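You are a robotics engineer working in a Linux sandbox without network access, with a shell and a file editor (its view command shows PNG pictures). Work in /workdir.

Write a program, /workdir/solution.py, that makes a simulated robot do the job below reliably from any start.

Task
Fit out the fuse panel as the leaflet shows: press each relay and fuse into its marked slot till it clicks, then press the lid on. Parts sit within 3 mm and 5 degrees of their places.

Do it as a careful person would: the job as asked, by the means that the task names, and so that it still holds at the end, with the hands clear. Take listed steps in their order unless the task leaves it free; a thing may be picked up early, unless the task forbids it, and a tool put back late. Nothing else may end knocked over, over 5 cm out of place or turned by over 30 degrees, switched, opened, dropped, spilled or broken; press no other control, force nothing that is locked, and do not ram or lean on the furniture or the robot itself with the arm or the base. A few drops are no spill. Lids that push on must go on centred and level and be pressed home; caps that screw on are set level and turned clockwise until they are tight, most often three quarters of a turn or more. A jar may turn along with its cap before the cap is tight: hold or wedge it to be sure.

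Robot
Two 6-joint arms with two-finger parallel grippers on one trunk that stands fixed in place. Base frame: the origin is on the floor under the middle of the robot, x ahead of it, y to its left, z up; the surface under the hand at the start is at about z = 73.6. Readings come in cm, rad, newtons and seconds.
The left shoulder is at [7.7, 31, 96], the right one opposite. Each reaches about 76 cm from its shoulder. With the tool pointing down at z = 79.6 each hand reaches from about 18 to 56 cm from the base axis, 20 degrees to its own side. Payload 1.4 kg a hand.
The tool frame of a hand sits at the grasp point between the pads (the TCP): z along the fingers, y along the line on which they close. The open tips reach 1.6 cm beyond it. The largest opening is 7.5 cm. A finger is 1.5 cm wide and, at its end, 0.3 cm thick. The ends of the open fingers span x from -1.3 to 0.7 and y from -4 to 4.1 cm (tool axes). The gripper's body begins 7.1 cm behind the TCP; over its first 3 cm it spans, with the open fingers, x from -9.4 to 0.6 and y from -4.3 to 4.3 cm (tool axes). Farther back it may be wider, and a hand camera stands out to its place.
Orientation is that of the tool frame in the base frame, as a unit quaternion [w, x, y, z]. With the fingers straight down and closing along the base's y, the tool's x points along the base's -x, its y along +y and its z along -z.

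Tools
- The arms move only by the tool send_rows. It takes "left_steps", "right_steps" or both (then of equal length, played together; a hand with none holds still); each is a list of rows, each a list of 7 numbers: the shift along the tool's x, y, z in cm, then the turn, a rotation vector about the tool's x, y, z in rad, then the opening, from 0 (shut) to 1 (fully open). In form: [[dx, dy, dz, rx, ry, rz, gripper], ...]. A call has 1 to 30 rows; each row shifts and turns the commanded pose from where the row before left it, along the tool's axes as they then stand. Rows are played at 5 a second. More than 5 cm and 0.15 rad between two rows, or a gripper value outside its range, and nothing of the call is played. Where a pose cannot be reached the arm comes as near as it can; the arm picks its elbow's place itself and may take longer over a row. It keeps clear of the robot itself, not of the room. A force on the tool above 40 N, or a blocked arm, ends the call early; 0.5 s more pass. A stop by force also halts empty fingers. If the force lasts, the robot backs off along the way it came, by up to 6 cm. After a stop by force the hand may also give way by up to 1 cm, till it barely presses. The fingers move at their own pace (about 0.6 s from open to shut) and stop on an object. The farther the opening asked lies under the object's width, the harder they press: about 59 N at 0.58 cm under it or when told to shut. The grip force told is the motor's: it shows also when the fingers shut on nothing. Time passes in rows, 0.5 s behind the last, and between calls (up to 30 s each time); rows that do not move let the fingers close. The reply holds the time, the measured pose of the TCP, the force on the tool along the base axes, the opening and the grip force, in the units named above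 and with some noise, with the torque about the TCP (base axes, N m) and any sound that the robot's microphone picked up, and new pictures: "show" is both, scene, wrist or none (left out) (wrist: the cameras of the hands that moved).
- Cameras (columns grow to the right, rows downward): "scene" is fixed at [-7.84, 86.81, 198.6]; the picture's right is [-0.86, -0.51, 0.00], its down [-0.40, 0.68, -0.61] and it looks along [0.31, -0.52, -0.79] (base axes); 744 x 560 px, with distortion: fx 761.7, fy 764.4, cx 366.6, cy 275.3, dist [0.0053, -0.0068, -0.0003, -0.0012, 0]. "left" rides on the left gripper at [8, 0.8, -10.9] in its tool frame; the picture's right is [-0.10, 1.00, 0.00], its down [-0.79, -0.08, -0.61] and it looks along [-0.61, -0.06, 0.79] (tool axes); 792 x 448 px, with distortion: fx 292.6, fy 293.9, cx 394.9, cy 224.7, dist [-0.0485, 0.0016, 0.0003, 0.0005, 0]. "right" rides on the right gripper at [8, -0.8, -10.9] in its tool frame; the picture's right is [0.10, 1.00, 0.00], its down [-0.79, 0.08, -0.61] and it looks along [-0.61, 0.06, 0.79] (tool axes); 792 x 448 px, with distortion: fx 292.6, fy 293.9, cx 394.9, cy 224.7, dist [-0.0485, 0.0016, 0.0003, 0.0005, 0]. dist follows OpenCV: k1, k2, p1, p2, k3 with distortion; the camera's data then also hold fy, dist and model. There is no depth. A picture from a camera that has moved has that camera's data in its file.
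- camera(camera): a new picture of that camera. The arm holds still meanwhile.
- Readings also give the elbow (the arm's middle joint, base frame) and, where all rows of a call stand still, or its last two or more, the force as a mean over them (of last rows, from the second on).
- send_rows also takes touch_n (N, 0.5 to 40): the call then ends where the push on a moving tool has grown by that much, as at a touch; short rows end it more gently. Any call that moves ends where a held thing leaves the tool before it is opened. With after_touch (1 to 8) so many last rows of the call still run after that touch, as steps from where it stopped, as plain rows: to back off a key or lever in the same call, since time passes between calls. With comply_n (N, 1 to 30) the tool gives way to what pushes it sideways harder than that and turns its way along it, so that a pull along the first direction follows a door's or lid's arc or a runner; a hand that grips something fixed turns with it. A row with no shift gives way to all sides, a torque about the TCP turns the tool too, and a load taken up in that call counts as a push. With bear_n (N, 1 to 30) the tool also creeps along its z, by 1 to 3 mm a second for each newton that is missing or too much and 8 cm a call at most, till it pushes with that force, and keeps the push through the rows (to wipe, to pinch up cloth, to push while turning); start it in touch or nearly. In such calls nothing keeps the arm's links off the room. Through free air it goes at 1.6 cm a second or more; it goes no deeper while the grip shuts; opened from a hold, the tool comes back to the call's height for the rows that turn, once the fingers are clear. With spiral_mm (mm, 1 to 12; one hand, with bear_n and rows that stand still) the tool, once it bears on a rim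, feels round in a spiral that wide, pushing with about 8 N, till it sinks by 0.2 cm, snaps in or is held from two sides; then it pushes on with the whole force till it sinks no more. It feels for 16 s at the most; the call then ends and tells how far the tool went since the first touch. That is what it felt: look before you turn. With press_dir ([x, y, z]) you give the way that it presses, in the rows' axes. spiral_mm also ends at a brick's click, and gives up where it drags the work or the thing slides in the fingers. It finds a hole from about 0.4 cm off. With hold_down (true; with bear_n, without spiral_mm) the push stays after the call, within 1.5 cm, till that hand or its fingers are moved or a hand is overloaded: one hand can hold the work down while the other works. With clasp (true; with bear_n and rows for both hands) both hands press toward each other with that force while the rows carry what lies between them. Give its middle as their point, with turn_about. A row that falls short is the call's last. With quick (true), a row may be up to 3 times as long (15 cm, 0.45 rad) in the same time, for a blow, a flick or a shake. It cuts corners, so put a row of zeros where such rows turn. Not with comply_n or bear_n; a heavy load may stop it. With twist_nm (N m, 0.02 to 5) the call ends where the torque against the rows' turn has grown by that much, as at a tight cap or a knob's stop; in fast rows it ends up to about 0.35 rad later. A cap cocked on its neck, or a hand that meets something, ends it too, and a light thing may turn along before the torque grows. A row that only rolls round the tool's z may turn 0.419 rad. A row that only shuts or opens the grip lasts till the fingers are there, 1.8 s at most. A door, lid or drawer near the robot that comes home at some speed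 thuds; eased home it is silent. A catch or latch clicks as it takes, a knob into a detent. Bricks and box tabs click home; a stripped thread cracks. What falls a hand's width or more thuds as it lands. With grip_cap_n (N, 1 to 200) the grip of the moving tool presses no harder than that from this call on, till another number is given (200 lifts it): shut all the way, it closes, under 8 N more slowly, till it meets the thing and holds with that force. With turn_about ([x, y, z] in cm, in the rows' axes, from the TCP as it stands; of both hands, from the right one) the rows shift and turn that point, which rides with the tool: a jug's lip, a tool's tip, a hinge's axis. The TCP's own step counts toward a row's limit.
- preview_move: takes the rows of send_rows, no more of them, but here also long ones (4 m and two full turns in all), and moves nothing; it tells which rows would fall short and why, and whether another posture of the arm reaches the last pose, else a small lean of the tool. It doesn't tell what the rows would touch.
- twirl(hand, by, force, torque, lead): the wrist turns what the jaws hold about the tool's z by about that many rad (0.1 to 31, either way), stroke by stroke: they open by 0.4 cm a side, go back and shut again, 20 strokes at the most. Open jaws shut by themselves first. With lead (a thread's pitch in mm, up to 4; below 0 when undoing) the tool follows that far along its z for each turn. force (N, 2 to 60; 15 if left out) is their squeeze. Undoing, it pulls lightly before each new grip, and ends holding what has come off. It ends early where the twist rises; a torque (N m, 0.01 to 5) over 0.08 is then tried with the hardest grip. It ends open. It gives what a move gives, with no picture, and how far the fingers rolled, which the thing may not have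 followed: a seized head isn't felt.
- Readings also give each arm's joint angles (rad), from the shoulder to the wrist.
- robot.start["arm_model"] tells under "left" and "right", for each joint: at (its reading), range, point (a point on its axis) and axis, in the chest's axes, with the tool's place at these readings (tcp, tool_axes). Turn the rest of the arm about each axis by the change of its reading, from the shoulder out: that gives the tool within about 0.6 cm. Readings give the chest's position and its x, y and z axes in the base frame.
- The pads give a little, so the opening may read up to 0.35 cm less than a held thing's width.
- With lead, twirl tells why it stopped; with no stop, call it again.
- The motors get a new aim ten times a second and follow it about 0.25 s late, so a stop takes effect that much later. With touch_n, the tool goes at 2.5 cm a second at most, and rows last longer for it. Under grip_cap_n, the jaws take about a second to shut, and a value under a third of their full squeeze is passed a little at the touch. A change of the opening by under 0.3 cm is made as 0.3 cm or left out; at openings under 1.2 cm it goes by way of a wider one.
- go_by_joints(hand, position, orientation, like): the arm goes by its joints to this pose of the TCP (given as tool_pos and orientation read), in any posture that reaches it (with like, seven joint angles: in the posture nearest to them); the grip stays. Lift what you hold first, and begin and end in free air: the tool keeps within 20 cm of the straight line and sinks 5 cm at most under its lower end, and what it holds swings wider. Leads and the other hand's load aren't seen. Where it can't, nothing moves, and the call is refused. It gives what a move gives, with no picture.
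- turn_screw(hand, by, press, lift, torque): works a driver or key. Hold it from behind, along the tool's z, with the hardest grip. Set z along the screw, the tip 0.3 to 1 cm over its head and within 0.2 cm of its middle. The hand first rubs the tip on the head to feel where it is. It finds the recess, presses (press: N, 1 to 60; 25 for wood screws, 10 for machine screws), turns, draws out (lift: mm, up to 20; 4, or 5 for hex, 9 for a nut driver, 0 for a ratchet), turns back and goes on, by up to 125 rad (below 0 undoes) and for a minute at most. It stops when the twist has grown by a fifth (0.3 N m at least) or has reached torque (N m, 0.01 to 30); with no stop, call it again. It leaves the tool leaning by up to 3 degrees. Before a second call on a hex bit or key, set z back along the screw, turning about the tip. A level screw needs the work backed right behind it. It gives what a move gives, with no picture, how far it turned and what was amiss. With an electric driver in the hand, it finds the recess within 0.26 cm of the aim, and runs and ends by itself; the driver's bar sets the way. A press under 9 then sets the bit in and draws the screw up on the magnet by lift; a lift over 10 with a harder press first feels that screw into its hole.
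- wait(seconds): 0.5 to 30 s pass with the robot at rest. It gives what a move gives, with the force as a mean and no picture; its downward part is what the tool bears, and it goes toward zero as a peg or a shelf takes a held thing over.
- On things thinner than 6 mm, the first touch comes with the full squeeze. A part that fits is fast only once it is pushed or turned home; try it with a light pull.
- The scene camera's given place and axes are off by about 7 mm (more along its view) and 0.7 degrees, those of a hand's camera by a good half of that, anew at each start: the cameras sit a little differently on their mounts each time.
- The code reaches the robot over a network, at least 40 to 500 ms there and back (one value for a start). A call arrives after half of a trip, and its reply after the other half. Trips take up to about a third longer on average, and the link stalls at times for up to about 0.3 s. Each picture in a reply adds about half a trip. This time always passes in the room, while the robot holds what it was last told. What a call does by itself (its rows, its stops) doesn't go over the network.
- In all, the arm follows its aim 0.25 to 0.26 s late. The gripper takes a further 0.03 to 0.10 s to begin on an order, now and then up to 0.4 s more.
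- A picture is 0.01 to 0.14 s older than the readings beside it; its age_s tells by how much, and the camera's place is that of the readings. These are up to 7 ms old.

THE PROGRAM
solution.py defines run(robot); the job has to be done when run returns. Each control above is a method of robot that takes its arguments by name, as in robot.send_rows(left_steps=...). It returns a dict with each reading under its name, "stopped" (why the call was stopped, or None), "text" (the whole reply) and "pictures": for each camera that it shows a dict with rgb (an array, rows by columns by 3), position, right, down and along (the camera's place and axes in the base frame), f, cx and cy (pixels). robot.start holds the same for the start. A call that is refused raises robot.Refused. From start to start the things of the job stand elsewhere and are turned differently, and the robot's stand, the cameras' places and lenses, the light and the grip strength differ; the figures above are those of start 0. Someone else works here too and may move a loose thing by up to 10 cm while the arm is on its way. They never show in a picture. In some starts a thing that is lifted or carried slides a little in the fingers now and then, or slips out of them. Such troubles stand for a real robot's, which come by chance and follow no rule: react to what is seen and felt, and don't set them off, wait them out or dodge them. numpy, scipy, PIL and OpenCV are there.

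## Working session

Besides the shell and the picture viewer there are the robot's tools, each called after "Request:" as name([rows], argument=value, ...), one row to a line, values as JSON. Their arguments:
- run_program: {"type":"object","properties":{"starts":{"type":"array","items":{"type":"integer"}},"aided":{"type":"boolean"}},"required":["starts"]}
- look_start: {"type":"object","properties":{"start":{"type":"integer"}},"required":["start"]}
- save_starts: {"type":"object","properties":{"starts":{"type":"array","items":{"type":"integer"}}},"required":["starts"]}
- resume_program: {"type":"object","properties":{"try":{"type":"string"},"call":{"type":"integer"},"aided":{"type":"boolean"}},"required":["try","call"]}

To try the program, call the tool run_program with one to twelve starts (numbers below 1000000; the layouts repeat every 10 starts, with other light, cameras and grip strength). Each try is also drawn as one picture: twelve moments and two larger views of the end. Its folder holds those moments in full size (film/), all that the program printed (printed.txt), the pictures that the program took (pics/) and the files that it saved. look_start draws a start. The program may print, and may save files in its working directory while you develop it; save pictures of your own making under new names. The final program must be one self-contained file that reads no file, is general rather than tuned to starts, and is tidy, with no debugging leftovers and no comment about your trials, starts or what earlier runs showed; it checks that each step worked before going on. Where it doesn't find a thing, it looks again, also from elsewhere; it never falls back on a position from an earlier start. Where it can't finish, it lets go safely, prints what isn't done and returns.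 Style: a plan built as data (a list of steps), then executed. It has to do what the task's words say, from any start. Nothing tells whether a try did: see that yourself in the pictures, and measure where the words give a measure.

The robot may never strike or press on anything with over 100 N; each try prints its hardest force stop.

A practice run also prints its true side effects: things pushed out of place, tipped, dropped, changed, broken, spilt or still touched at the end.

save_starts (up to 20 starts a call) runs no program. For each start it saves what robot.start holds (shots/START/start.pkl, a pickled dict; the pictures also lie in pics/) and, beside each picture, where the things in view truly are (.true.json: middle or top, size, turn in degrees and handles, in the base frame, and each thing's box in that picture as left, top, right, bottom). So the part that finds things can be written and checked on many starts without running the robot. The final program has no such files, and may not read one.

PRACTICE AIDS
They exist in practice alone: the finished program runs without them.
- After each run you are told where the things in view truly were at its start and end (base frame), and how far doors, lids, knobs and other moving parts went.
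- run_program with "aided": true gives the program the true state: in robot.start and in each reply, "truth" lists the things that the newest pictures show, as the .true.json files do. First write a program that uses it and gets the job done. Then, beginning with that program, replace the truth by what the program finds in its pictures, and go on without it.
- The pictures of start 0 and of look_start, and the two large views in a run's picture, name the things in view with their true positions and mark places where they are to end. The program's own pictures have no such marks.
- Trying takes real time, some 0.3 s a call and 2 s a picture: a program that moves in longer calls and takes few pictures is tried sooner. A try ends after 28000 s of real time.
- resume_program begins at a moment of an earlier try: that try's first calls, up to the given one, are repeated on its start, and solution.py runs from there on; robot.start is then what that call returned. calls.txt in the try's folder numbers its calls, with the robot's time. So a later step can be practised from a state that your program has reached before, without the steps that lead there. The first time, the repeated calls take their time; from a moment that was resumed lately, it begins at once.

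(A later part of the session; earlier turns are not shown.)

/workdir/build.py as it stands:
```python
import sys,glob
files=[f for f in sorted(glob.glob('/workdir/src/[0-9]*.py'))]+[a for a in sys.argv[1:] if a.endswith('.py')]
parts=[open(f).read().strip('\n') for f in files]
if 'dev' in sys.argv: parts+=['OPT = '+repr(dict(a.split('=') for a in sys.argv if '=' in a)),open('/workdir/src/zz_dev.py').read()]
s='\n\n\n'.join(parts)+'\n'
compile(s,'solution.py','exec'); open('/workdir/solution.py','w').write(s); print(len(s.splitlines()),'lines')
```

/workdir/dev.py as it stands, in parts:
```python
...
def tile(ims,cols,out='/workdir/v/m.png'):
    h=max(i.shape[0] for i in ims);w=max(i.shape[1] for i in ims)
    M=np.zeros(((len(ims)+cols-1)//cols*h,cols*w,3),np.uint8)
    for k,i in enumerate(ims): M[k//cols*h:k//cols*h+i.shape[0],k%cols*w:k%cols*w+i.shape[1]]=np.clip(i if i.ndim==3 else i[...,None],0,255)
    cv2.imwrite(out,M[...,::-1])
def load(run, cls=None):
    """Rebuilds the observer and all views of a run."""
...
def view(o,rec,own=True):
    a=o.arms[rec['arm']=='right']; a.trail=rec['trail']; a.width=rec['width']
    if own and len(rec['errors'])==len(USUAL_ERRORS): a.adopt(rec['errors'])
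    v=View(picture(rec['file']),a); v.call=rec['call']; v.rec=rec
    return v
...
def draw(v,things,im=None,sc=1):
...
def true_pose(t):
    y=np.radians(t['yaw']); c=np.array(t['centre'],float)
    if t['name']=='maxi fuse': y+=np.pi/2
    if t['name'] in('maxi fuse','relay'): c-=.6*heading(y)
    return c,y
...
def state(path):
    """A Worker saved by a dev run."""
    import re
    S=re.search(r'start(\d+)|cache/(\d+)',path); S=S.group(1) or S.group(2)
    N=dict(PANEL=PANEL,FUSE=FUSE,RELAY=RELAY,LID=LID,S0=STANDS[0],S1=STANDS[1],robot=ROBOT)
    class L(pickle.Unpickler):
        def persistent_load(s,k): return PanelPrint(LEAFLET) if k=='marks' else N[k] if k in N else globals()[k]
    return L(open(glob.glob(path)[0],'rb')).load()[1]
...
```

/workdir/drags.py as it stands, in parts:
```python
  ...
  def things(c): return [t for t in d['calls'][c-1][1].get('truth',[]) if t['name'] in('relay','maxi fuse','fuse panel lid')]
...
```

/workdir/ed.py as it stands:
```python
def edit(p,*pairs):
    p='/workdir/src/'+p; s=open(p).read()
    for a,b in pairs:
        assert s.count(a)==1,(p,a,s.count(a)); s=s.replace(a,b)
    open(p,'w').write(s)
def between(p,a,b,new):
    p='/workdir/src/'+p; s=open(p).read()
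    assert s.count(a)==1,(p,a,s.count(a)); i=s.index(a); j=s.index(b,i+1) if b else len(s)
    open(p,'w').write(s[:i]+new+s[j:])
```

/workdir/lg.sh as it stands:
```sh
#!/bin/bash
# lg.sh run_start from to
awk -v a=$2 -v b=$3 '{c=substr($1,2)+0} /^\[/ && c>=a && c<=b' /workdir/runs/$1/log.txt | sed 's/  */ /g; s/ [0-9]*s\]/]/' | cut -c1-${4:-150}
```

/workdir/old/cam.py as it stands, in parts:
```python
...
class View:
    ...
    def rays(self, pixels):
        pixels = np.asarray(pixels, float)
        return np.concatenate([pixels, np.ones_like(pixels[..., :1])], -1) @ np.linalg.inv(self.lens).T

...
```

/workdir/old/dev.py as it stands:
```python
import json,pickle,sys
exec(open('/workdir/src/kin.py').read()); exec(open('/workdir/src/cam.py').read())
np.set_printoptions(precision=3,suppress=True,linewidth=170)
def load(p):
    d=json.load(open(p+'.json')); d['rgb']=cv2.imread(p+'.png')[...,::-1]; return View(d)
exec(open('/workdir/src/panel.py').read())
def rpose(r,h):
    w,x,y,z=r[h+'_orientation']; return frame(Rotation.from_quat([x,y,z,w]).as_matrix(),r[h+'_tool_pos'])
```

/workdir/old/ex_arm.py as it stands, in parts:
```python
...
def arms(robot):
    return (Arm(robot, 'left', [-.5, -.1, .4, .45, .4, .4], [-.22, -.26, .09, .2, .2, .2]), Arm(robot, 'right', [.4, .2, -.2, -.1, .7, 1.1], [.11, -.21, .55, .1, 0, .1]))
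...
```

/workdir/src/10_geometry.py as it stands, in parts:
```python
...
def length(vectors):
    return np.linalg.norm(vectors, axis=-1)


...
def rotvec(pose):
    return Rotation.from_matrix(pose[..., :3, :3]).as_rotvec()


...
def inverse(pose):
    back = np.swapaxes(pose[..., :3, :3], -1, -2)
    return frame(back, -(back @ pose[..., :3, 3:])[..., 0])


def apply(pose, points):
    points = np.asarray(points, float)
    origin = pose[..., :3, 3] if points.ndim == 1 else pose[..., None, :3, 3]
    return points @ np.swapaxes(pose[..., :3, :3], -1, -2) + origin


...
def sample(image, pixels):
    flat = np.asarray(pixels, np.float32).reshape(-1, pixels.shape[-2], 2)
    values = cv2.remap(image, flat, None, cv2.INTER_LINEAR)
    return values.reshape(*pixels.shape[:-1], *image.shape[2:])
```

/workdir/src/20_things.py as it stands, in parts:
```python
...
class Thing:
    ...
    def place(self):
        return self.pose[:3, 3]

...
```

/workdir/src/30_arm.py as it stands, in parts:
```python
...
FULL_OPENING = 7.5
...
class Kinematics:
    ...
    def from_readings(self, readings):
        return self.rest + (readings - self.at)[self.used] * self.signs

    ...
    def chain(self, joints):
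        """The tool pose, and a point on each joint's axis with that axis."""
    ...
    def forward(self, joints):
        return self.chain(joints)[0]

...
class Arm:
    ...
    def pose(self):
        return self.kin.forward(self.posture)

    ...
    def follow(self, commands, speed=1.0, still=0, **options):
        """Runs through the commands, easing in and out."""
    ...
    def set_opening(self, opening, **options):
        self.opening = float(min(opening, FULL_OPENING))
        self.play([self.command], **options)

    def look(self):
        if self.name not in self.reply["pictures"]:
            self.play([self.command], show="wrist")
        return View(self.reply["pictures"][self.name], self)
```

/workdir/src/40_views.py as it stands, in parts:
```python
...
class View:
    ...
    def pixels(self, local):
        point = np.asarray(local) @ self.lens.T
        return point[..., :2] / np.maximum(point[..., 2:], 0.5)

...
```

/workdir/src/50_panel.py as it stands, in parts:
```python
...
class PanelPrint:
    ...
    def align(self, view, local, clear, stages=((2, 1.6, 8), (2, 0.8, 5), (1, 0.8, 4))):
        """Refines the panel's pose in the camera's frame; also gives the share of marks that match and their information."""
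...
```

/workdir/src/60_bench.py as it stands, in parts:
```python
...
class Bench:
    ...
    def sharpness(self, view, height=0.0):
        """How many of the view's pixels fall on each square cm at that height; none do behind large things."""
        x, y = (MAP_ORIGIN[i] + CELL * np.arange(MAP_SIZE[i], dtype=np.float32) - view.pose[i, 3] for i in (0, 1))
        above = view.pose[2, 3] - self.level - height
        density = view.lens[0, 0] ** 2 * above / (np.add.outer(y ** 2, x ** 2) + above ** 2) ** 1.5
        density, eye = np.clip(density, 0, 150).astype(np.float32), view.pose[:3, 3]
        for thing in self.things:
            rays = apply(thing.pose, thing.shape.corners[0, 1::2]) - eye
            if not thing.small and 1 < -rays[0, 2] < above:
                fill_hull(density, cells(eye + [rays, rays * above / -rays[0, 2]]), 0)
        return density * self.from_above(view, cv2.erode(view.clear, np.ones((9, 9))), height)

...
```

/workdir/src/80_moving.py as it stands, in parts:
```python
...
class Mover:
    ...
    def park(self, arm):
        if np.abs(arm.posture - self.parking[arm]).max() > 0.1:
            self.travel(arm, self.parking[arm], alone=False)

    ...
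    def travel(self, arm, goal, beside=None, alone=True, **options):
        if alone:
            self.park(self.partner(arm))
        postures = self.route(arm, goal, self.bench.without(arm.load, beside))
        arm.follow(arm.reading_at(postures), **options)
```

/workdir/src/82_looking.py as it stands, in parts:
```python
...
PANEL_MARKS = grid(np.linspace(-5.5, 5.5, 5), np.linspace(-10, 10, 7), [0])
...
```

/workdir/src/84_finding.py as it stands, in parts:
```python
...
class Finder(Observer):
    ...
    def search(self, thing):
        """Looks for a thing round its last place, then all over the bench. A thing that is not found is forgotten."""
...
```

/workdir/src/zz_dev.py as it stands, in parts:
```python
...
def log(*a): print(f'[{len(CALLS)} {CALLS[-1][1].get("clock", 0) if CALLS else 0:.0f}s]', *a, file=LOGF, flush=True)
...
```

View /workdir/v/m.png

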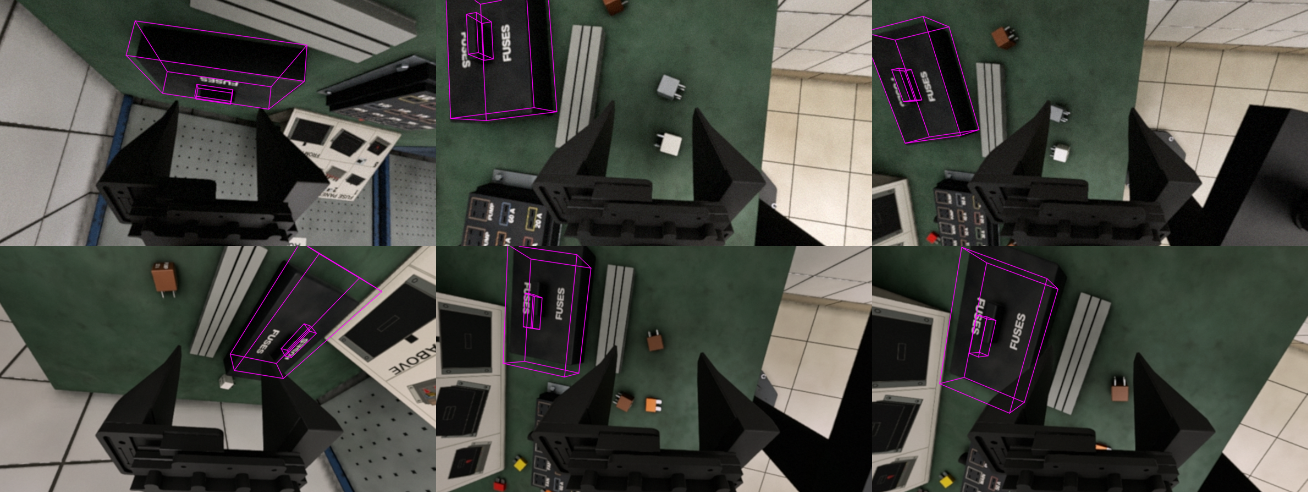

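```bash
cd /workdir && cat > /tmp/a.py <<'EOF'
from ed import *
edit('60_bench.py',("if not thing.small and 1 < -rays[0, 2] < above:","if not (thing.small or thing.lost) and 1 < -rays[0, 2] < above:"))
EOF
python3 - < /tmp/a.py; bash lg.sh 030_start12 215 302 200 | cut -c1-190
```

```text
[217] snap 216 [-0.36 0.2 -0.01 -0.03 0.02 0.7 ] 0.25
[219] settled [-0.07 0.16 -0. -0.02 0.06 -0.05]
[222] picked 5.92 [-0.03 0. -0.06 0. -0.06 0. ]
[223] !! stopped in row 14 (right hand): the held thing left the tool; the commanded pose is now the measured one ['stopped in row 14 (right hand): the held thing left the tool; the commande
[224] SETBACK the right arm stopped: stopped in row 14 (right hand): the held thing left the tool; the commanded pose is now the measured one
[229] spot lid [0.35 0.4 0. ] [82.3 5.83 77.66] 0
[239] spot lid [0.43 0.45 0. ] [88.63 3.68 77.66] 0
[239] STEP 5 fit FAN into slot 1 of row 1
[239] MOVE carry FAN right 6.4 lean 48 -42 X [ 43.78 -21.3 76.56] [ 40. -12. 77.66] rest 0
[242] snap 241 [-0.02 0.04 0.23 -0.06 -0.03 0.03] 0.72
[244] settled [ 0.09 -0.02 -0.05 0.03 0.09 -0.28]
[246] picked 2.7 [-0. -0.04 -0.1 -0.09 0. 0. ]
[252] MOVE fit FAN left 4.3 lean 53 53 [ 40.01 -12.03 77.66] [71.25 8.2 80.46] rest 3
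[255] snap 254 [ 0.19 0.06 -0.02 -0. -0.15 -0.5 ] 0.74
[259] settled [-0.16 -0.16 -0.08 -0.11 0.05 -0.25]
[261] picked 2.7 [-0.03 0. -0.18 0. -0.05 0. ]
[263] seat [0. 0. 0. 0. 0. 0.]
[265] settled [-0.27 -0.27 -0.19 0.22 -0.11 0.09]
[266] rub [ 0.12 -0.18] None
[267] bear 8.0 2.12 [-0.02 -0.07 1.6 -0.1 -0.19 -0.19] [7.6, -3.1, 10.3] None
[268] bear 4 0.71 [ 0.45 -0.19 0.49 -0.47 -1.5 -0.13] [-6.5, 4.3, 2.1] None
[269] bear 0.5 0.85 [ 0.57 -0.25 0.83 -0.57 -1.76 -0.15] [14.9, -6.0, -0.9] None
[271] MOVE push FAN left 2.4 lean 57 57 [71.25 8.2 80.86] [71.25 8.2 80.86] rest 3
[273] snap 272 [ 1.29 -0.24 0.07 -0. 0.03 -0.77] 0.76
[276] settled [-0.09 0.01 0. -0.13 -0.03 0.02]
[278] bear 11.2 0.51 [-0.36 0.06 -0.22 0.25 0.97 -0.8 ] [-7.0, 3.0, 10.5] None
[279] bear 18.2 0.50 [-0.62 0.15 -0.81 0.78 1.55 -0.91] [-1.9, 2.1, 18.2] None
[280] !! stopped in row 3 (left hand): the arm was blocked; the commanded pose is now the measured one ['stopped in row 3 (left hand): the arm was blocked; the commanded pose is now the meas
[281] SETBACK the left arm stopped: stopped in row 3 (left hand): the arm was blocked; the commanded pose is now the measured one
[282] bear 4 0.40 [ 0. 0.05 0.16 0.09 -0.19 -0.14] [-11.6, 4.1, 4.3] None
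[283] bear 0.5 0.44 [ 0.02 -0.01 0.41 -0.03 -0.18 0.1 ] [-7.4, 3.6, 0.7] None
[285] SETBACK the FAN does not click
[285] MOVE push FAN left 3.4 lean 61 61 [71.25 8.2 80.86] [71.25 8.2 80.86] rest 3
[287] snap 286 [ 0.88 -0.14 -0.07 0.02 -0.06 -0.85] 0.81
[290] settled [ 0.13 0.01 0.02 -0.08 0.15 -0.03]
[292] bear 11.2 0.50 [-0.35 0.07 -0.26 0.44 0.95 -1.07] [-7.8, 4.0, 11.2] None
[293] bear 18.2 0.62 [-0.62 0.18 -0.73 1.03 2.18 -1.11] [3.8, -2.3, 16.7] None
[294] !! stopped in row 3 (left hand): the arm was blocked; the commanded pose is now the measured one ['stopped in row 3 (left hand): the arm was blocked; the commanded pose is now the meas
[295] SETBACK the left arm stopped: stopped in row 3 (left hand): the arm was blocked; the commanded pose is now the measured one
[296] bear 4 0.37 [-0.13 -0.04 0.13 0.34 0.43 0.03] [-7.7, 1.8, 8.1] None
[297] bear 0.5 0.40 [-0.04 -0.11 0.37 0.11 -0.32 0.22] [7.7, -3.8, 0.2] None
[299] SETBACK the FAN does not click
[301] MOVE carry MAIN left 8.0 lean 53 53 [71.25 8.2 80.86] [ 40. -12. 77.66] rest 3
```

```bash
cd /workdir && cat > /tmp/a.py <<'EOF'
from dev import *
run='030_start12'
W=state(f'runs/{run}/state4_*.pkl'); o=load(run); o.arms=W.arms
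rows=[]
for r in o.d['views']:
    if r['call']>480 or not r['file']: continue
    v=view(o,r,False); local=inverse(v.pose)@W.panel.pose
    if sample(v.clear,v.pixels(apply(local,PANEL_MARKS))).mean()<.5 or length(local[:3,3])>32: continue
    local=W.marks.search(v,local,30); local,share,info=W.marks.align(v,local,v.clear)
    if share<.6: continue
    true=W.panel.pose@inverse(local); d=true[:3,3]-v.pose[:3,3]; w=np.degrees(rotvec(true@inverse(v.pose)))
    rep=o.d['calls'][r['call']-1][1]
    rows.append((v.arm.name,v.joints[2],f"{r['call']:4d} {v.arm.name[0]} {v.joints} d {d} w {w.round(1)} {share:.2f} {rep['chest position']}"))
rows.sort()
print('\n'.join(r[2] for r in rows if r[0]=='left')[:5200]); print('\n'.join([r[2] for r in rows if r[0]=='right'][:6]))
EOF
python3 - < /tmp/a.py
```

```text
 336 l [-0.33  1.26  0.3   0.77  0.26 -0.18] d [ 1.14  0.23 -0.76] w [0.  0.6 0.4] 0.81 [-0.01, -0.0, 96.0]
 262 l [-0.33  1.25  0.31  0.78  0.27 -0.18] d [ 1.09  0.2  -0.75] w [-0.   0.6  0.4] 0.82 [-0.01, -0.0, 96.0]
 238 l [-0.7   0.93  0.55  1.52  0.29  1.55] d [ 0.04  0.12 -0.31] w [-0.2 -0.2 -0.1] 0.91 [-0.01, -0.0, 96.0]
 306 l [-0.32  1.22  0.57  0.52  0.19 -0.11] d [ 0.63  0.16 -0.41] w [-0.1  0.3  0.4] 0.83 [-0.01, -0.0, 96.0]
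 272 l [-0.33  1.15  0.58  0.54  0.29 -0.17] d [ 0.57  0.16 -0.38] w [-0.   0.3  0.4] 0.82 [-0.01, -0.0, 96.0]
  20 l [-0.29  0.99  0.59  1.23 -0.25  1.  ] d [ 0.58  0.14 -0.41] w [-0.1  0.3  0.2] 0.92 [-0.01, -0.0, 96.0]
 403 l [-0.42  1.15  0.66  0.35  0.38 -0.17] d [ 0.43  0.12 -0.25] w [-0.   0.2  0.2] 0.78 [-0.01, -0.0, 96.0]
  24 l [-0.55  0.84  0.7   1.06  0.5  -0.44] d [ 0.   -0.01 -0.06] w [ 0.  -0.1  0. ] 0.92 [-0.01, -0.0, 96.0]
 286 l [-0.35  1.09  0.75  0.36  0.31 -0.15] d [ 0.24  0.11 -0.18] w [0.  0.1 0.2] 0.83 [-0.01, -0.0, 96.0]
  63 l [-0.16  1.06  0.77  0.75 -0.15  0.23] d [ 0.32  0.1  -0.2 ] w [-0.1  0.3  0.1] 0.91 [-0.01, -0.0, 96.0]
  25 l [-0.43  0.79  0.79  1.35  0.15 -1.18] d [-0.03  0.   -0.04] w [ 0. -0. -0.] 0.94 [-0.01, -0.0, 96.0]
  23 l [-0.39  0.92  0.85  0.83  0.22 -0.27] d [-0.02  0.01  0.01] w [-0.1  0.   0. ] 0.93 [-0.01, -0.0, 96.0]
  62 l [-0.25  1.01  0.85  0.78  0.27 -0.37] d [ 0.09  0.02 -0.11] w [-0.   0.1  0.1] 0.91 [-0.01, -0.0, 96.0]
  71 l [-0.22  1.    0.86  0.74  0.14 -0.18] d [ 0.12  0.12 -0.09] w [-0.   0.1  0.2] 0.91 [-0.01, -0.0, 96.0]
  19 l [-0.44  0.79  0.96  1.33  0.15  1.8 ] d [-0.06  0.06 -0.05] w [-0.1 -0.1  0. ] 0.89 [-0.01, -0.0, 96.0]
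  52 l [-0.11  0.9   1.05  0.68 -0.33  0.49] d [-0.01  0.01  0.08] w [-0.   0.1 -0.1] 0.84 [-0.01, -0.0, 96.0]
  22 l [-0.43  0.78  1.11  0.61  0.54 -0.34] d [-0.01 -0.05  0.02] w [-0.1  0.  -0.1] 0.91 [-0.01, -0.0, 96.0]
  21 l [-0.41  0.76  1.15  0.43  0.21 -0.02] d [ 0.02 -0.01  0.01] w [0.1 0.  0.1] 0.91 [-0.01, -0.0, 96.0]
  51 l [-0.23  0.78  1.49  0.18 -0.13  1.35] d [0.04 0.04 0.01] w [-0.1  0.1 -0.1] 0.95 [-0.01, -0.0, 96.0]
  32 r [ 0.61  0.88  0.68  0.83 -0.38  0.25] d [-0.01 -0.03 -0.03] w [0. 0. 0.] 0.91 [-0.01, -0.0, 96.0]
  31 r [ 0.68  0.95  0.86  0.49 -0.57  0.6 ] d [ 0.03 -0.04  0.08] w [0.1 0.1 0. ] 0.92 [-0.01, -0.0, 96.0]
  36 r [ 0.59  0.82  0.89  1.41 -0.3  -1.49] d [-0.04  0.02 -0.02] w [-0. -0. -0.] 0.88 [-0.01, -0.0, 96.0]
  29 r [ 0.51  0.84  0.93  0.56  0.36 -0.11] d [-0.01 -0.03 -0.03] w [-0.  -0.1 -0. ] 0.88 [-0.01, -0.0, 96.0]
 229 r [0.41 0.77 0.93 1.18 0.04 1.81] d [-0.01  0.16 -0.08] w [-0.2 -0.2 -0.2] 0.82 [-0.01, -0.0, 96.0]
  35 r [ 0.67  0.88  0.96  1.28 -0.38 -1.27] d [ 0.01 -0.01  0.02] w [ 0. -0.  0.] 0.88 [-0.01, -0.0, 96.0]
```

```bash
cd /workdir && sed -n 140,268p src/30_arm.py; cat > ex30.py <<'EOF'
def experiment(W):
    L,R=W.arms
    def measure(tag):
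        L.set_opening(FULL_OPENING,show='both'); v=L.look(); local=inverse(v.pose)@W.panel.pose
        local=W.marks.search(v,local,30); local,share,info=W.marks.align(v,local,v.clear)
        true=W.panel.pose@inverse(local)
        log(tag,v.joints,R.joints,'d',true[:3,3]-v.pose[:3,3],'w',np.degrees(rotvec(true@inverse(v.pose))),round(share,2))
    far=np.array([-0.33,1.25,0.31,0.78,0.27,-0.18]); near=np.array([-0.39,0.92,0.85,0.83,0.22,-0.27])
    W.park(R); W.travel(L,near+L.errors[:6],still=1); measure('near')
    L.follow([far-[0,.08,0,0,0,0]],still=1); measure('far'); measure('far again')
    p=R.joints.copy()
    for tag,q in (('right back',[-2.0,0.3,1.2,1.0,0,0]),('right far back',[-2.4,0.7,0.8,0.3,0,0]),('right side',[-1.5,0.7,0.8,0.3,0,0]),('right fwd',[-0.6,0.5,0.8,0.3,0,0]),('parked',p)):
        R.follow([np.array(q)],still=1); measure(tag)
    for q in ([-0.33,0.8,0.31,1.5,0.27,-0.18],[-0.33,0.6,0.31,1.5,0.27,-0.18],[-0.33,0.6,1.0,0.9,0.27,-0.18],near):
        L.follow([np.array(q)],still=1); measure('left')
EOF
python3 build.py dev cache=1 ex30.py
```

```text
        self.width = reply[f"{self.name}_width"]
        for sound in re.findall("snap|pop", " ".join(re.findall("heard.*", reply.get("text", "")))):
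            self.clicked = sound == "snap"

    def misreading(self, joints, trail, errors):
        """What offsets, flex and play add to the joints' readings."""
        weight = self.nominal.gravity(joints + errors[:6])
        pulled = np.tanh(weight / 0.1)
        return errors[:6] + errors[12:18] * weight + errors[18:24] * (pulled - (1 - np.abs(pulled)) * trail)

    def camera(self, joints, trail, errors):
        footing = nudge(self.nominal.root, errors[24:]) @ inverse(self.nominal.root)
        tool = footing @ self.nominal.forward(joints + self.misreading(joints, trail, errors))
        return tool @ nudge(self.nominal_mount, errors[6:12])

    @property
    def posture(self):
        return self.joints + self.misreading(self.joints, self.trail, self.errors)

    @property
    def pose(self):
        return self.kin.forward(self.posture)

    def reading_at(self, posture):
        return posture - self.misreading(posture - self.errors[:6], self.trail, self.errors)

    def balls(self, postures, opening):
        """The centres and radii of balls that fill the hand and the arm."""
        tool, points, axes = self.kin.chain(postures)
        hand = hand_balls(opening)
        shares = np.array([[0.5, 0.5, 0, 0], [0.25, 0.75, 0, 0], [0, 1, 0, 0], [0, 0.7, 0.3, 0],
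                           [0, 0.35, 0.65, 0], [0, 0, 1, 0], [0, 0, 0, 1]])
        motor = points[..., 4:5, :] + 5.5 * axes[..., 4:5, :]
        centres = np.concatenate([apply(tool, hand[:, :3]), motor, shares @ points[..., 1:5, :]], axis=-2)
        return centres, np.append(hand[:, 3], [3.8, 4, 4, 5, 5, 4.5, 4.5, 4])

    def play(self, commands, **options):
        """Sends joint commands as rows, splitting those that are too long."""
        way = np.vstack([self.command, self.nominal.within(commands, 0.01)])
        poses = self.nominal.forward(way)
        splits = 1 + (length(difference(poses[:-1], poses[1:]).reshape(-1, 2, 3)) / [4.5, 0.14]).max(axis=1).astype(int)
        commands = np.vstack([np.linspace(a, b, n + 1)[1:] for a, b, n in zip(way, way[1:], splits)])
        for first in range(0, len(commands), 30):
            batch = commands[first:first + 30]
            poses = self.nominal.forward(np.vstack([self.command, batch]))
            rows = [[*step.round(6).tolist(), self.opening / FULL_OPENING] for step in difference(poses[:-1], poses[1:])]
            last = first + 30 >= len(commands)
            try:
                self.take(self.robot.send_rows(**{f"{self.name}_steps": rows}, **(options if last else {})))
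            except self.robot.Refused as refusal:
                raise Setback(f"the {self.name} arm refused a move") from refusal
            self.command = batch[-1]
            text, stopped = self.reply["text"], self.reply["stopped"]
            if stopped or "out of reach" in text:
                self.command, self.adrift = self.joints, True
                self.anchor()
                raise Setback(f"the {self.name} arm stopped: {stopped or 'out of reach'}")

    def anchor(self):
        """Rows count from a pose that is not told, drifts, and jumps at a stop. This sets it to the present command."""
        pose = self.nominal.forward(self.command)
        quaternion = np.roll(Rotation.from_matrix(pose[:3, :3]).as_quat(), 1)
        with suppress(self.robot.Refused):
            self.take(self.robot.go_by_joints(hand=self.name, position=pose[:3, 3].tolist(), orientation=quaternion.tolist(),
                                              like=list(self.reply[f"{self.name}_joint angles"])))
            self.adrift = False

    def follow(self, commands, speed=1.0, still=0, **options):
        """Runs through the commands, easing in and out."""
        corners = np.array([self.command, *commands])
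        way = np.vstack([np.linspace(a, b, 8, endpoint=False) for a, b in zip(corners, corners[1:])] + [corners[-1]])
        poses = self.nominal.forward(way)
        steps = difference(poses[:-1], poses[1:])
        rows = np.max([length(steps[:, :3]) / 3.8, length(steps[:, 3:]) / 0.135,
                       np.abs(np.diff(way, axis=0)).max(axis=1) / 0.16], axis=0) / speed
        done = np.append(0, np.cumsum(rows + 1e-9))
        count = int(np.ceil(done[-1] + min(2.6, 3.2 * np.sqrt(done[-1]))))
        pace = np.minimum(np.minimum(np.arange(count) + 1, np.arange(count)[::-1] + 0.3), 3)
        marks = np.cumsum(pace) / pace.sum() * done[-1]
        timed = np.transpose([np.interp(marks, done, joint) for joint in way.T])
        self.play([*timed, *[corners[-1]] * still], **options)

    def aim(self, pose):
        return self.reading_at(self.kin.solve(pose))

    def slide(self, pose, speed=0.5, **options):
        """Goes straight to a near pose, leading each joint by its slack."""
        here = self.pose
        commands = self.aim(nudge(here, np.outer(np.linspace(0.25, 1, 4), difference(here, pose))))
        way = np.clip((commands[-1] - self.joints) / 0.002, -1, 1)
        resting = np.clip(self.command - self.joints, -0.6 * JOINT_SLACK, 0.6 * JOINT_SLACK)
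        self.follow(commands + JOINT_SLACK * way + (1 - np.abs(way)) * resting, speed, **options)

    def strain(self, posture, force, point):
        """The torques that a push at a point of the tool takes, and how far the readings run ahead under them."""
        torque, weight = self.kin.jacobian(posture, point).T @ force / 100, self.nominal.gravity(posture)
        return torque, JOINT_FLEX * torque + JOINT_PLAY * (np.tanh(weight / 0.1) - np.tanh((weight - torque) / 0.1))

    def pushing(self, pose, force, point=FINGERTIP):
        """The command under which the soft joints, at that pose, push with that force."""
        posture = self.kin.solve(pose)
        torque, ahead = self.strain(posture, force, point)
        return self.reading_at(posture) + ahead + torque / JOINT_GAINS

    def pose_under(self, force, point=FINGERTIP):
        return self.kin.forward(self.posture - self.strain(self.posture, force, point)[1])

    def ramp(self, *legs, **options):
        """Goes evenly through (command, rows) legs."""
        commands = [self.command]
        for command, rows in legs:
            commands += list(np.linspace(commands[-1], command, rows + 1)[1:])
        self.play(commands[1:], **options)

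    def stroke(self, poses, forces, point=FINGERTIP):
        """Bears on something with those forces and moves along the poses, one to a row."""
        postures = self.kin.solve(poses)
        leads = JOINT_SLACK * np.clip(np.diff(postures, axis=0, prepend=postures[:1]) / 0.0015, -1, 1)
        commands = np.array([self.pushing(pose, force, point) for pose, force in zip(poses, np.broadcast_to(forces, (len(poses), 3)))])
        self.ramp((commands[0], 3), *((command, 1) for command in (commands + leads)[1:]), (commands[-1], 2))

    def set_opening(self, opening, **options):
        self.opening = float(min(opening, FULL_OPENING))
        self.play([self.command], **options)

    def look(self):
        if self.name not in self.reply["pictures"]:
            self.play([self.command], show="wrist")
        return View(self.reply["pictures"][self.name], self)
2301 lines
```

Request:
run_program(starts=[12], aided=true)

```text
start 12: the program ran to its end; ended at 17 s after 8 calls; force stops 0; side effects: none; picture: runs/031_start12/film.png
truly, at the start (base frame, cm): relay middle [45.0, -19.6, 76.4], turned -12.0 degrees; relay middle [63.4, -12.4, 76.6], turned -88.0 degrees; relay middle [46.3, -29.2, 76.4], turned -85.0 degrees; relay middle [50.6, 3.6, 76.4], turned 49.0 degrees; relay middle [47.3, -3.3, 76.4], turned -63.0 degrees; maxi fuse middle [82.2, -4.0, 75.4], turned -4.0 degrees; maxi fuse middle [69.7, 19.4, 75.4], turned 167.0 degrees; maxi fuse middle [85.7, 32.3, 75.4], turned -97.0 degrees; maxi fuse middle [76.1, 27.5, 75.4], turned 154.0 degrees; maxi fuse middle [52.7, 11.6, 75.4], turned 102.0 degrees; maxi fuse middle [41.7, 10.3, 75.4], turned 3.0 degrees; maxi fuse middle [78.4, 14.1, 75.4], turned -16.0 degrees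; maxi fuse middle [56.0, 19.4, 75.4], turned 96.0 degrees; maxi fuse middle [76.0, 22.1, 75.4], turned 175.0 degrees; maxi fuse middle [41.9, 44.1, 75.4], turned -27.0 degrees; fuse panel lid middle [79.0, -29.8, 78.5], turned 96.0 degrees
truly, at the end (base frame, cm): relay middle [45.0, -19.6, 76.4], turned -12.0 degrees; relay middle [63.4, -12.4, 76.6], turned -88.0 degrees; relay middle [46.3, -29.2, 76.4], turned -85.0 degrees; relay middle [50.6, 3.6, 76.4], turned 49.0 degrees; relay middle [47.3, -3.3, 76.4], turned -63.0 degrees; maxi fuse middle [82.2, -4.0, 75.4], turned -4.0 degrees; maxi fuse middle [85.7, 32.3, 75.4], turned -97.0 degrees; maxi fuse middle [76.1, 27.5, 75.4], turned 154.0 degrees; maxi fuse middle [52.7, 11.6, 75.4], turned 102.0 degrees; maxi fuse middle [41.7, 10.3, 75.4], turned 3.0 degrees; maxi fuse middle [78.4, 14.1, 75.4], turned -16.0 degrees; maxi fuse middle [56.0, 19.4, 75.4], turned 96.0 degrees; maxi fuse middle [76.0, 22.1, 75.4], turned 175.0 degrees; maxi fuse middle [41.9, 44.1, 75.4], turned -27.0 degrees; fuse panel lid middle [79.0, -29.8, 78.5], turned 96.0 degrees; fuse stand middle [63.8, 32.4, 75.9], turned -88.0 degrees
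~~~~~^^^^^^^^^^^^^^^^^^^^^^^^^^^^^^^^^^^^^^^^^^^^^
  File "solution.py", line 2209, in new
    r = old(*a, **k)
  File "solution.py", line 394, in play
    raise Setback(f"the {self.name} arm stopped: {stopped or 'out of reach'}")
<run_path>.Setback: the right arm stopped: stopped in row 7 (right hand): the arm was blocked (forearm on something outside); the commanded pose is now the measured one
```

```bash
cd /workdir && cut -c1-220 runs/031_start12/log.txt; ls runs/031_start12/pics | head -20
```

```text
[3 9s] near [-0.39  0.91  0.84  0.84  0.22 -0.27] [-0.84 -0.13  1.49  1.65  0.    0.01] d [ 0.04  0.07 -0.03] w [-0.05 -0.    0.11] 0.92
[5 12s] far [-0.33  1.16  0.32  0.77  0.27 -0.18] [-0.84 -0.13  1.49  1.65  0.    0.01] d [-1.29 -0.33 -1.16] w [ 1.44 -2.37  3.06] 0.03
[6 14s] far again [-0.33  1.16  0.32  0.77  0.27 -0.18] [-0.84 -0.13  1.49  1.65  0.    0.01] d [-1.37  0.16 -1.39] w [ 0.93 -3.07  2.42] 0.0
[7 16s]   !! stopped in row 7 (right hand): the arm was blocked (forearm on something outside); the commanded pose is now the measured one ['the right forearm leant on something, up to 38 N', 'hardest press of base, trun
[8 17s]   !! None ['hardest press of base, trunk or arm so far: 33 N']
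[8 17s] SETBACK the right arm stopped: stopped in row 7 (right hand): the arm was blocked (forearm on something outside); the commanded pose is now the measured one
[8 17s] Traceback (most recent call last):
  File "solution.py", line 2297, in run
    if ex: experiment(W)
           ~~~~~~~~~~^^^
  File "solution.py", line 2173, in experiment
    R.follow([np.array(q)],still=1); measure(tag)
    ~~~~~~~~^^^^^^^^^^^^^^^^^^^^^^^
  File "solution.py", line 418, in follow
    self.play([*timed, *[corners[-1]] * still], **options)
    ~~~~~~~~~^^^^^^^^^^^^^^^^^^^^^^^^^^^^^^^^^^^^^^^^^^^^^
  File "solution.py", line 2209, in new
    r = old(*a, **k)
  File "solution.py", line 394, in play
    raise Setback(f"the {self.name} arm stopped: {stopped or 'out of reach'}")
<run_path>.Setback: the right arm stopped: stopped in row 7 (right hand): the arm was blocked (forearm on something outside); the commanded pose is now the measured one

[8 17s] END real 16 cpu 1 MB 177
000_left.json
000_left.png
000_right.json
000_right.png
000_scene.json
000_scene.png
004_left.json
004_left.png
004_scene.json
004_scene.png
006_left.json
006_left.png
006_scene.json
006_scene.png
007_left.json
007_left.png
007_scene.json
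007_scene.png
```

```bash
cd /workdir && cat > /tmp/a.py <<'EOF'
from dev import *
P=lambda n:cv2.imread(f'runs/031_start12/pics/{n}.png')[...,::-1]
a,b=P('004_scene'),P('007_scene')
g=lambda x:x.mean(axis=2)
tile([b,np.dstack([g(a),g(b),g(b)])*1.3,P('007_left')],2)
EOF
python3 - < /tmp/a.py
```

```text
(no output)
```

View /workdir/v/m.png

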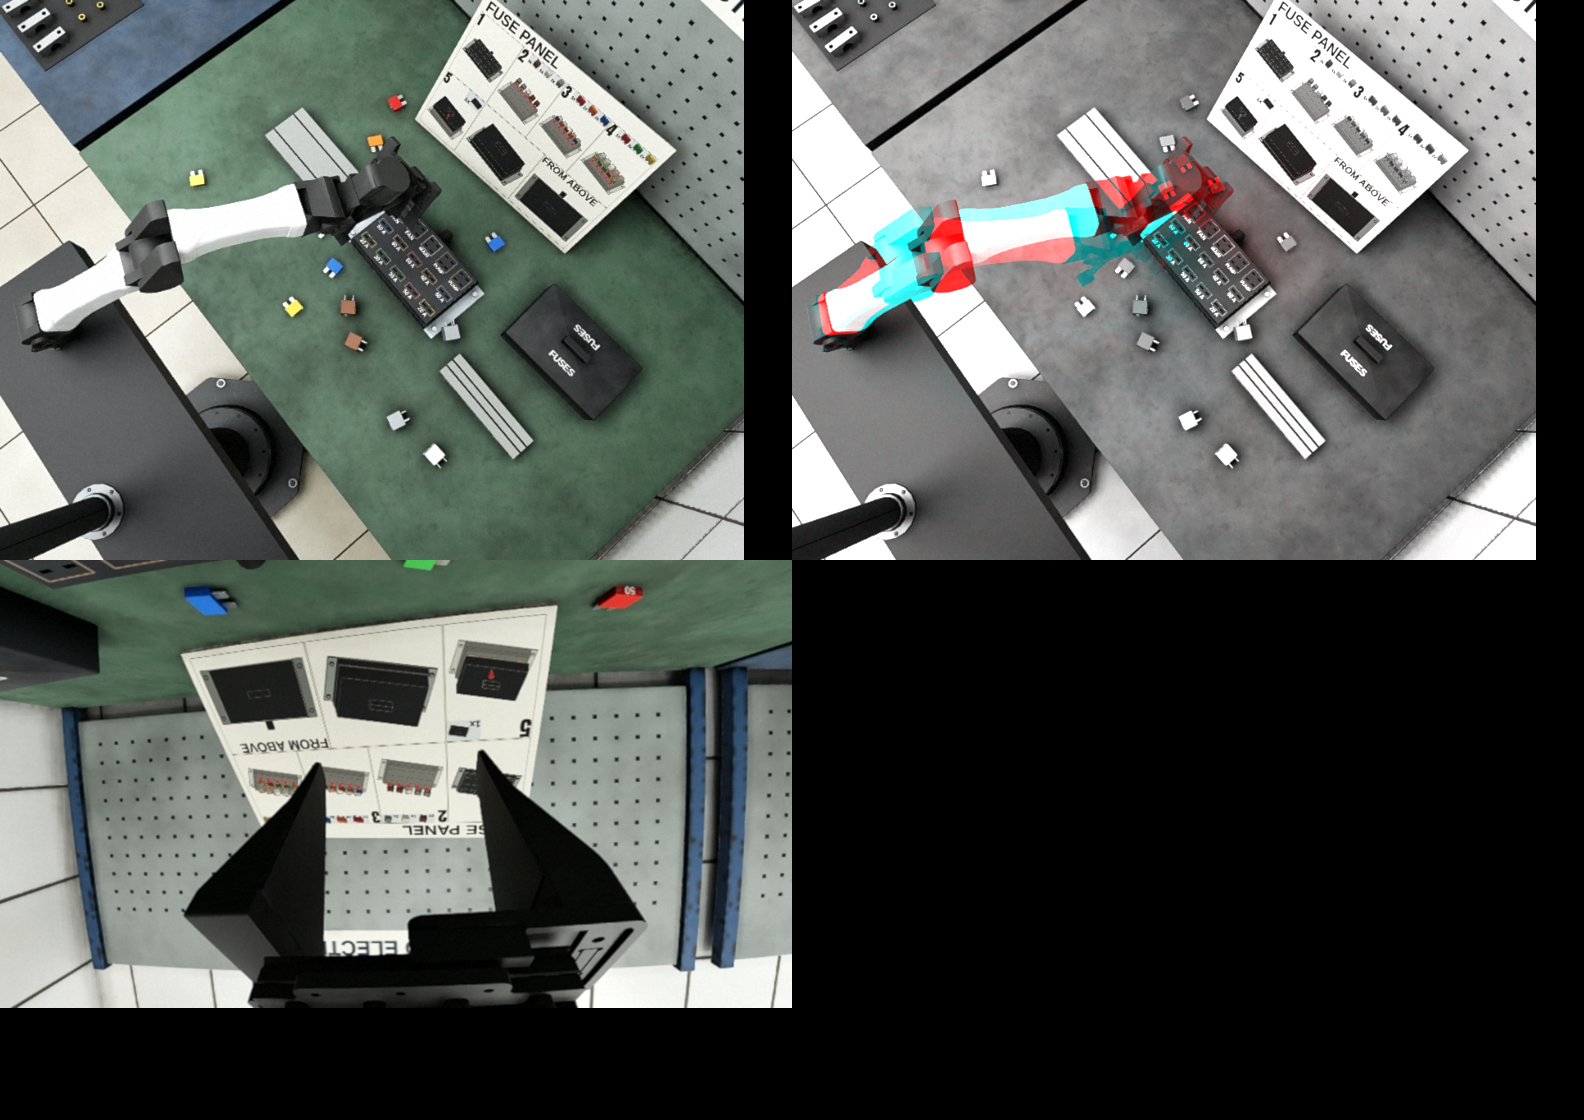

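```bash
cd /workdir && cat > /tmp/a.py <<'EOF'
from dev import *
np.set_printoptions(precision=3)
run='030_start12'
W=state(f'runs/{run}/state4_*.pkl'); o=load(run); o.arms=W.arms; a=W.arms[0]
print(a.errors.reshape(5,6), a.nominal.links, a.nominal.low, a.nominal.high)
for c in (23,24,62,63,286,403,20,272,306,262,336,264,265,266,267,268,269):
    r=o.d['calls'][c-1][1]; q=a.nominal.from_readings(r['left_joint angles']); T=a.nominal.forward(q)
    R=Rotation.from_quat(np.roll(r['left_orientation'],-1)).as_matrix()
    cmd=[m[2][-1] for m in o.d['moves'] if m[0]==c]
    print(c,q,'miss',r['left_tool_pos']-T[:3,3],'el',r['left_elbow']-a.nominal.chain(q)[1][2],'cmd-q',cmd and (cmd[0]-q),r['left_wrist_force'])
o=load('031_start12'); o.arms=W.arms
v=view(o,o.d['views'][-1],False); tile([draw(v,[t for t in W.bench.things if t.place[0]>70])[:150]],1)
EOF
python3 - < /tmp/a.py
```

```text
[[-0.052 -0.006  0.005 -0.085  0.014 -0.055]
 [-0.183 -0.324  0.36   0.002 -0.004 -0.004]
 [ 0.001  0.001  0.001  0.004  0.003  0.003]
 [ 0.002 -0.     0.     0.001  0.002  0.   ]
 [-0.011  0.01   0.035  0.003 -0.017 -0.   ]] [ 2.002 26.401 25.22   7.404] [-3.019 -1.536  0.15  -1.296 -1.536 -2.06 ] [2.583 2.06  2.814 1.776 1.536 2.059]
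23 [-0.391  0.922  0.849  0.828  0.22  -0.271] miss [ 0.008 -0.028  0.079] el [ 0.019 -0.018  0.032] cmd-q [ 0.006  0.005 -0.003  0.002 -0.008  0.007] [-3.0, 0.2, 0.2]
24 [-0.548  0.84   0.704  1.06   0.497 -0.436] miss [-0.005 -0.019  0.048] el [ 0.029 -0.031 -0.027] cmd-q [-0.    -0.018  0.019 -0.017  0.008 -0.004] [-1.3, 2.0, -2.2]
62 [-0.253  1.007  0.851  0.781  0.274 -0.368] miss [ 0.024 -0.05   0.024] el [-0.033 -0.022  0.006] cmd-q [-0.001 -0.013  0.002  0.005 -0.001 -0.004] [3.2, -0.9, -0.1]
63 [-0.161  1.058  0.767  0.755 -0.154  0.227] miss [0.05  0.075 0.036] el [ 0.037 -0.011  0.052] cmd-q [ 0.003 -0.     0.011 -0.008 -0.001  0.004] [-3.9, 1.1, 0.8]
286 [-0.344  1.086  0.758  0.357  0.309 -0.148] miss [-0.017 -0.07   0.02 ] el [ 0.045 -0.056 -0.008] cmd-q [-0.002 -0.011  0.005 -0.007  0.001  0.005] [4.1, -1.3, -0.3]
403 [-0.417  1.145  0.666  0.345  0.38  -0.171] miss [ 0.02  -0.103  0.09 ] el [ 0.006 -0.05   0.01 ] cmd-q [-0.005  0.005  0.003 -0.015  0.007  0.004] [0.3, -0.9, 0.2]
20 [-0.288  0.991  0.589  1.231 -0.252  1.   ] miss [-0.033  0.034 -0.013] el [0.013 0.043 0.041] cmd-q [ 0.003  0.007 -0.001 -0.003 -0.003 -0.006] [-4.4, 0.5, -0.3]
272 [-0.333  1.147  0.586  0.535  0.288 -0.168] miss [ 0.028 -0.065  0.055] el [-0.016  0.001  0.049] cmd-q [-0.003 -0.008 -0.003  0.     0.002  0.008] [4.3, -0.6, -0.5]
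306 [-0.323  1.222  0.575  0.519  0.19  -0.11 ] miss [ 0.011 -0.007 -0.028] el [-0.006  0.001 -0.018] cmd-q [-0.001  0.008  0.005 -0.01  -0.001  0.004] [-3.2, 0.5, 2.1]
262 [-0.333  1.25   0.317  0.778  0.267 -0.185] miss [ 0.054 -0.008  0.05 ] el [ 0.06   0.024 -0.019] cmd-q [ 0.006  0.011 -0.017 -0.011  0.001  0.009] [-3.6, 0.1, -0.3]
336 [-0.332  1.258  0.306  0.767  0.262 -0.178] miss [ 0.029  0.069 -0.05 ] el [ 0.069  0.02  -0.029] cmd-q [ 0.004 -0.003  0.016 -0.014  0.005  0.001] [0.0, 0.5, -0.3]
264 [-0.332  1.278  0.388  0.664  0.267 -0.178] miss [0.025 0.049 0.006] el [ 0.031  0.001 -0.015] cmd-q [ 0.007  0.01   0.015 -0.019  0.003  0.008] [-1.3, 0.3, 2.9]
265 [-0.332  1.281  0.381  0.664  0.267 -0.176] miss [ 0.021  0.026 -0.056] el [ 0.009  0.009 -0.049] cmd-q [ 0.007  0.007  0.022 -0.019  0.003  0.006] [0.1, -0.6, 2.5]
266 [-0.33   1.276  0.404  0.641  0.267 -0.176] miss [-0.008  0.002  0.028] el [0.017 0.035 0.035] cmd-q [ 0.001  0.03   0.014  0.041 -0.007 -0.   ] [-2.7, 0.7, 3.8]
267 [-0.333  1.29   0.378  0.657  0.267 -0.176] miss [ 0.011 -0.036 -0.022] el [ 0.045  0.026 -0.011] cmd-q [ 0.001  0.089  0.045  0.124 -0.023 -0.002] [7.6, -3.1, 10.3]
268 [-0.332  1.312  0.395  0.594  0.27  -0.175] miss [ 0.021 -0.001 -0.   ] el [ 0.01  -0.039  0.059] cmd-q [-0.002  0.04   0.015  0.099 -0.013 -0.003] [-6.5, 4.3, 2.1]
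269 [-0.333  1.312  0.385  0.6    0.27  -0.175] miss [ 0.027 -0.05   0.021] el [ 0.019 -0.013  0.059] cmd-q [ 0.001  0.009  0.005  0.033 -0.001 -0.003] [14.9, -6.0, -0.9]
```

View /workdir/v/m.png

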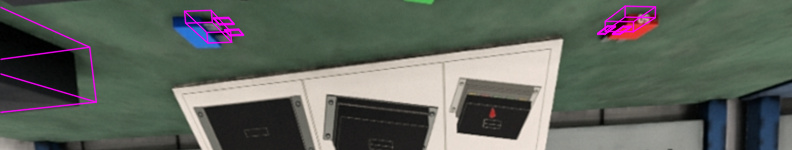

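```bash
cd /workdir && cat > /tmp/a.py <<'EOF'
from dev import *
P=lambda n:cv2.imread(f'runs/031_start12/pics/{n}.png')[...,::-1]
Z=lambda x:cv2.resize(x[270:370,0:110],None,fx=4,fy=4,interpolation=cv2.INTER_CUBIC).astype(float)*2
a,b,c=P('004_scene'),P('007_scene'),P('000_scene')
tile([Z(c),Z(a),Z(b)],3)
g=lambda x:x.mean(axis=2).astype(np.float32)
for name,sl in (('bench',np.s_[280:480,380:660]),('plate',np.s_[400:560,0:250]),('left',np.s_[0:150,0:200])):
    print(name,cv2.phaseCorrelate(g(a)[sl],g(b)[sl]),cv2.phaseCorrelate(g(a)[sl],g(c)[sl]))
EOF
python3 - < /tmp/a.py
```

```text
bench ((0.015357062831384383, -0.011013923514141766), 1.0107809811168247) ((0.021516033106905752, -0.0443408647957142), 0.9800040015247133)
plate ((-0.0119192887367916, -0.0042771626032873655), 1.021291825056076) ((-0.04060447824200253, -0.0009000132077972012), 0.9176632467269897)
left ((-0.01974394208799879, 0.002672460139550026), 1.009545248858134) ((-0.0869189168187745, 0.09400642331353026), 0.38302141240437826)
```

View /workdir/v/m.png

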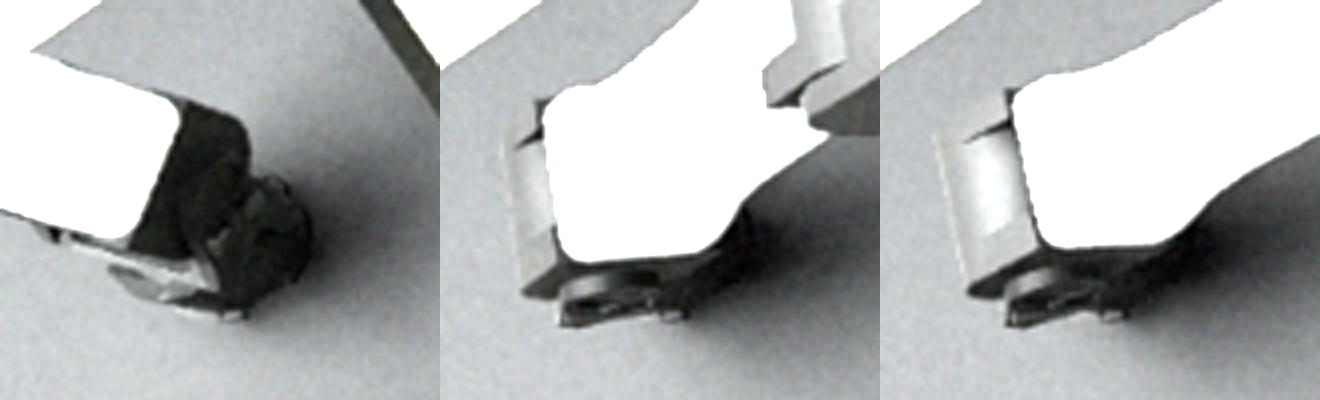

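```bash
cd /workdir && cat > /tmp/a.py <<'EOF'
from dev import *
np.set_printoptions(precision=3)
for run in ('030_start12','028_start22','030_start57','030_start8'):
    S=run.split('start')[1]
    W=state(f'runs/{run}/state4_*.pkl'); print(run,[a.errors[:6] for a in W.arms])
    T={}
    for f in glob.glob(f'/workdir/shots/{S}/pics/*.true.json'):
        for t in json.load(open(f))['things']:
            if t['name'] in('relay','maxi fuse','fuse panel lid'): T[(t['name'],*t['centre'])]=true_pose(t)[0]
    P=np.array(list(T.values())); Q=np.array([t.place for t in W.bench.things[3:]])
    M=Q[length(P[:,None]-Q).argmin(1)]; p=P[:,0]+1j*P[:,1]; m=M[:,0]+1j*M[:,1]; w=np.ones(len(p))
    for _ in range(20):
        (a,b),*_=np.linalg.lstsq(np.c_[p,np.ones(len(p))]*w[:,None],m*w,rcond=None); w=1/(.2+abs(a*p+b-m))
    print('  scale',round(abs(a),4),'turn',round(np.angle(a),3),'shift',np.round(b,2),'dz',np.median(M[:,2]-P[:,2]).round(2),'res',np.median(abs(a*p+b-m)).round(2))
EOF
python3 - < /tmp/a.py
```

```text
030_start12 [array([-0.052, -0.006,  0.005, -0.085,  0.014, -0.055]), array([-0.04 ,  0.013, -0.001,  0.045, -0.026, -0.   ])]
  scale 0.9986 turn -0.05 shift (0.42+0.35j) dz 0.21 res 0.07
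028_start22 [array([-0.05 , -0.002,  0.002, -0.087,  0.014, -0.047]), array([-0.041,  0.015, -0.008,  0.047, -0.025,  0.002])]
  scale 0.9993 turn -0.05 shift (0.52+0.4j) dz 0.16 res 0.08
030_start57 [array([ 0.023,  0.01 , -0.008,  0.025, -0.009, -0.018]), array([ 0.02 ,  0.004,  0.01 , -0.04 ,  0.005, -0.002])]
  scale 0.9992 turn 0.019 shift (0.08-0.13j) dz 0.26 res 0.06
030_start8 [array([ 0.009,  0.023, -0.009,  0.001, -0.036, -0.086]), array([-0.01 , -0.   , -0.005,  0.001,  0.04 ,  0.07 ])]
  scale 0.9996 turn -0.003 shift (-0.06+0.05j) dz 0.14 res 0.08
```

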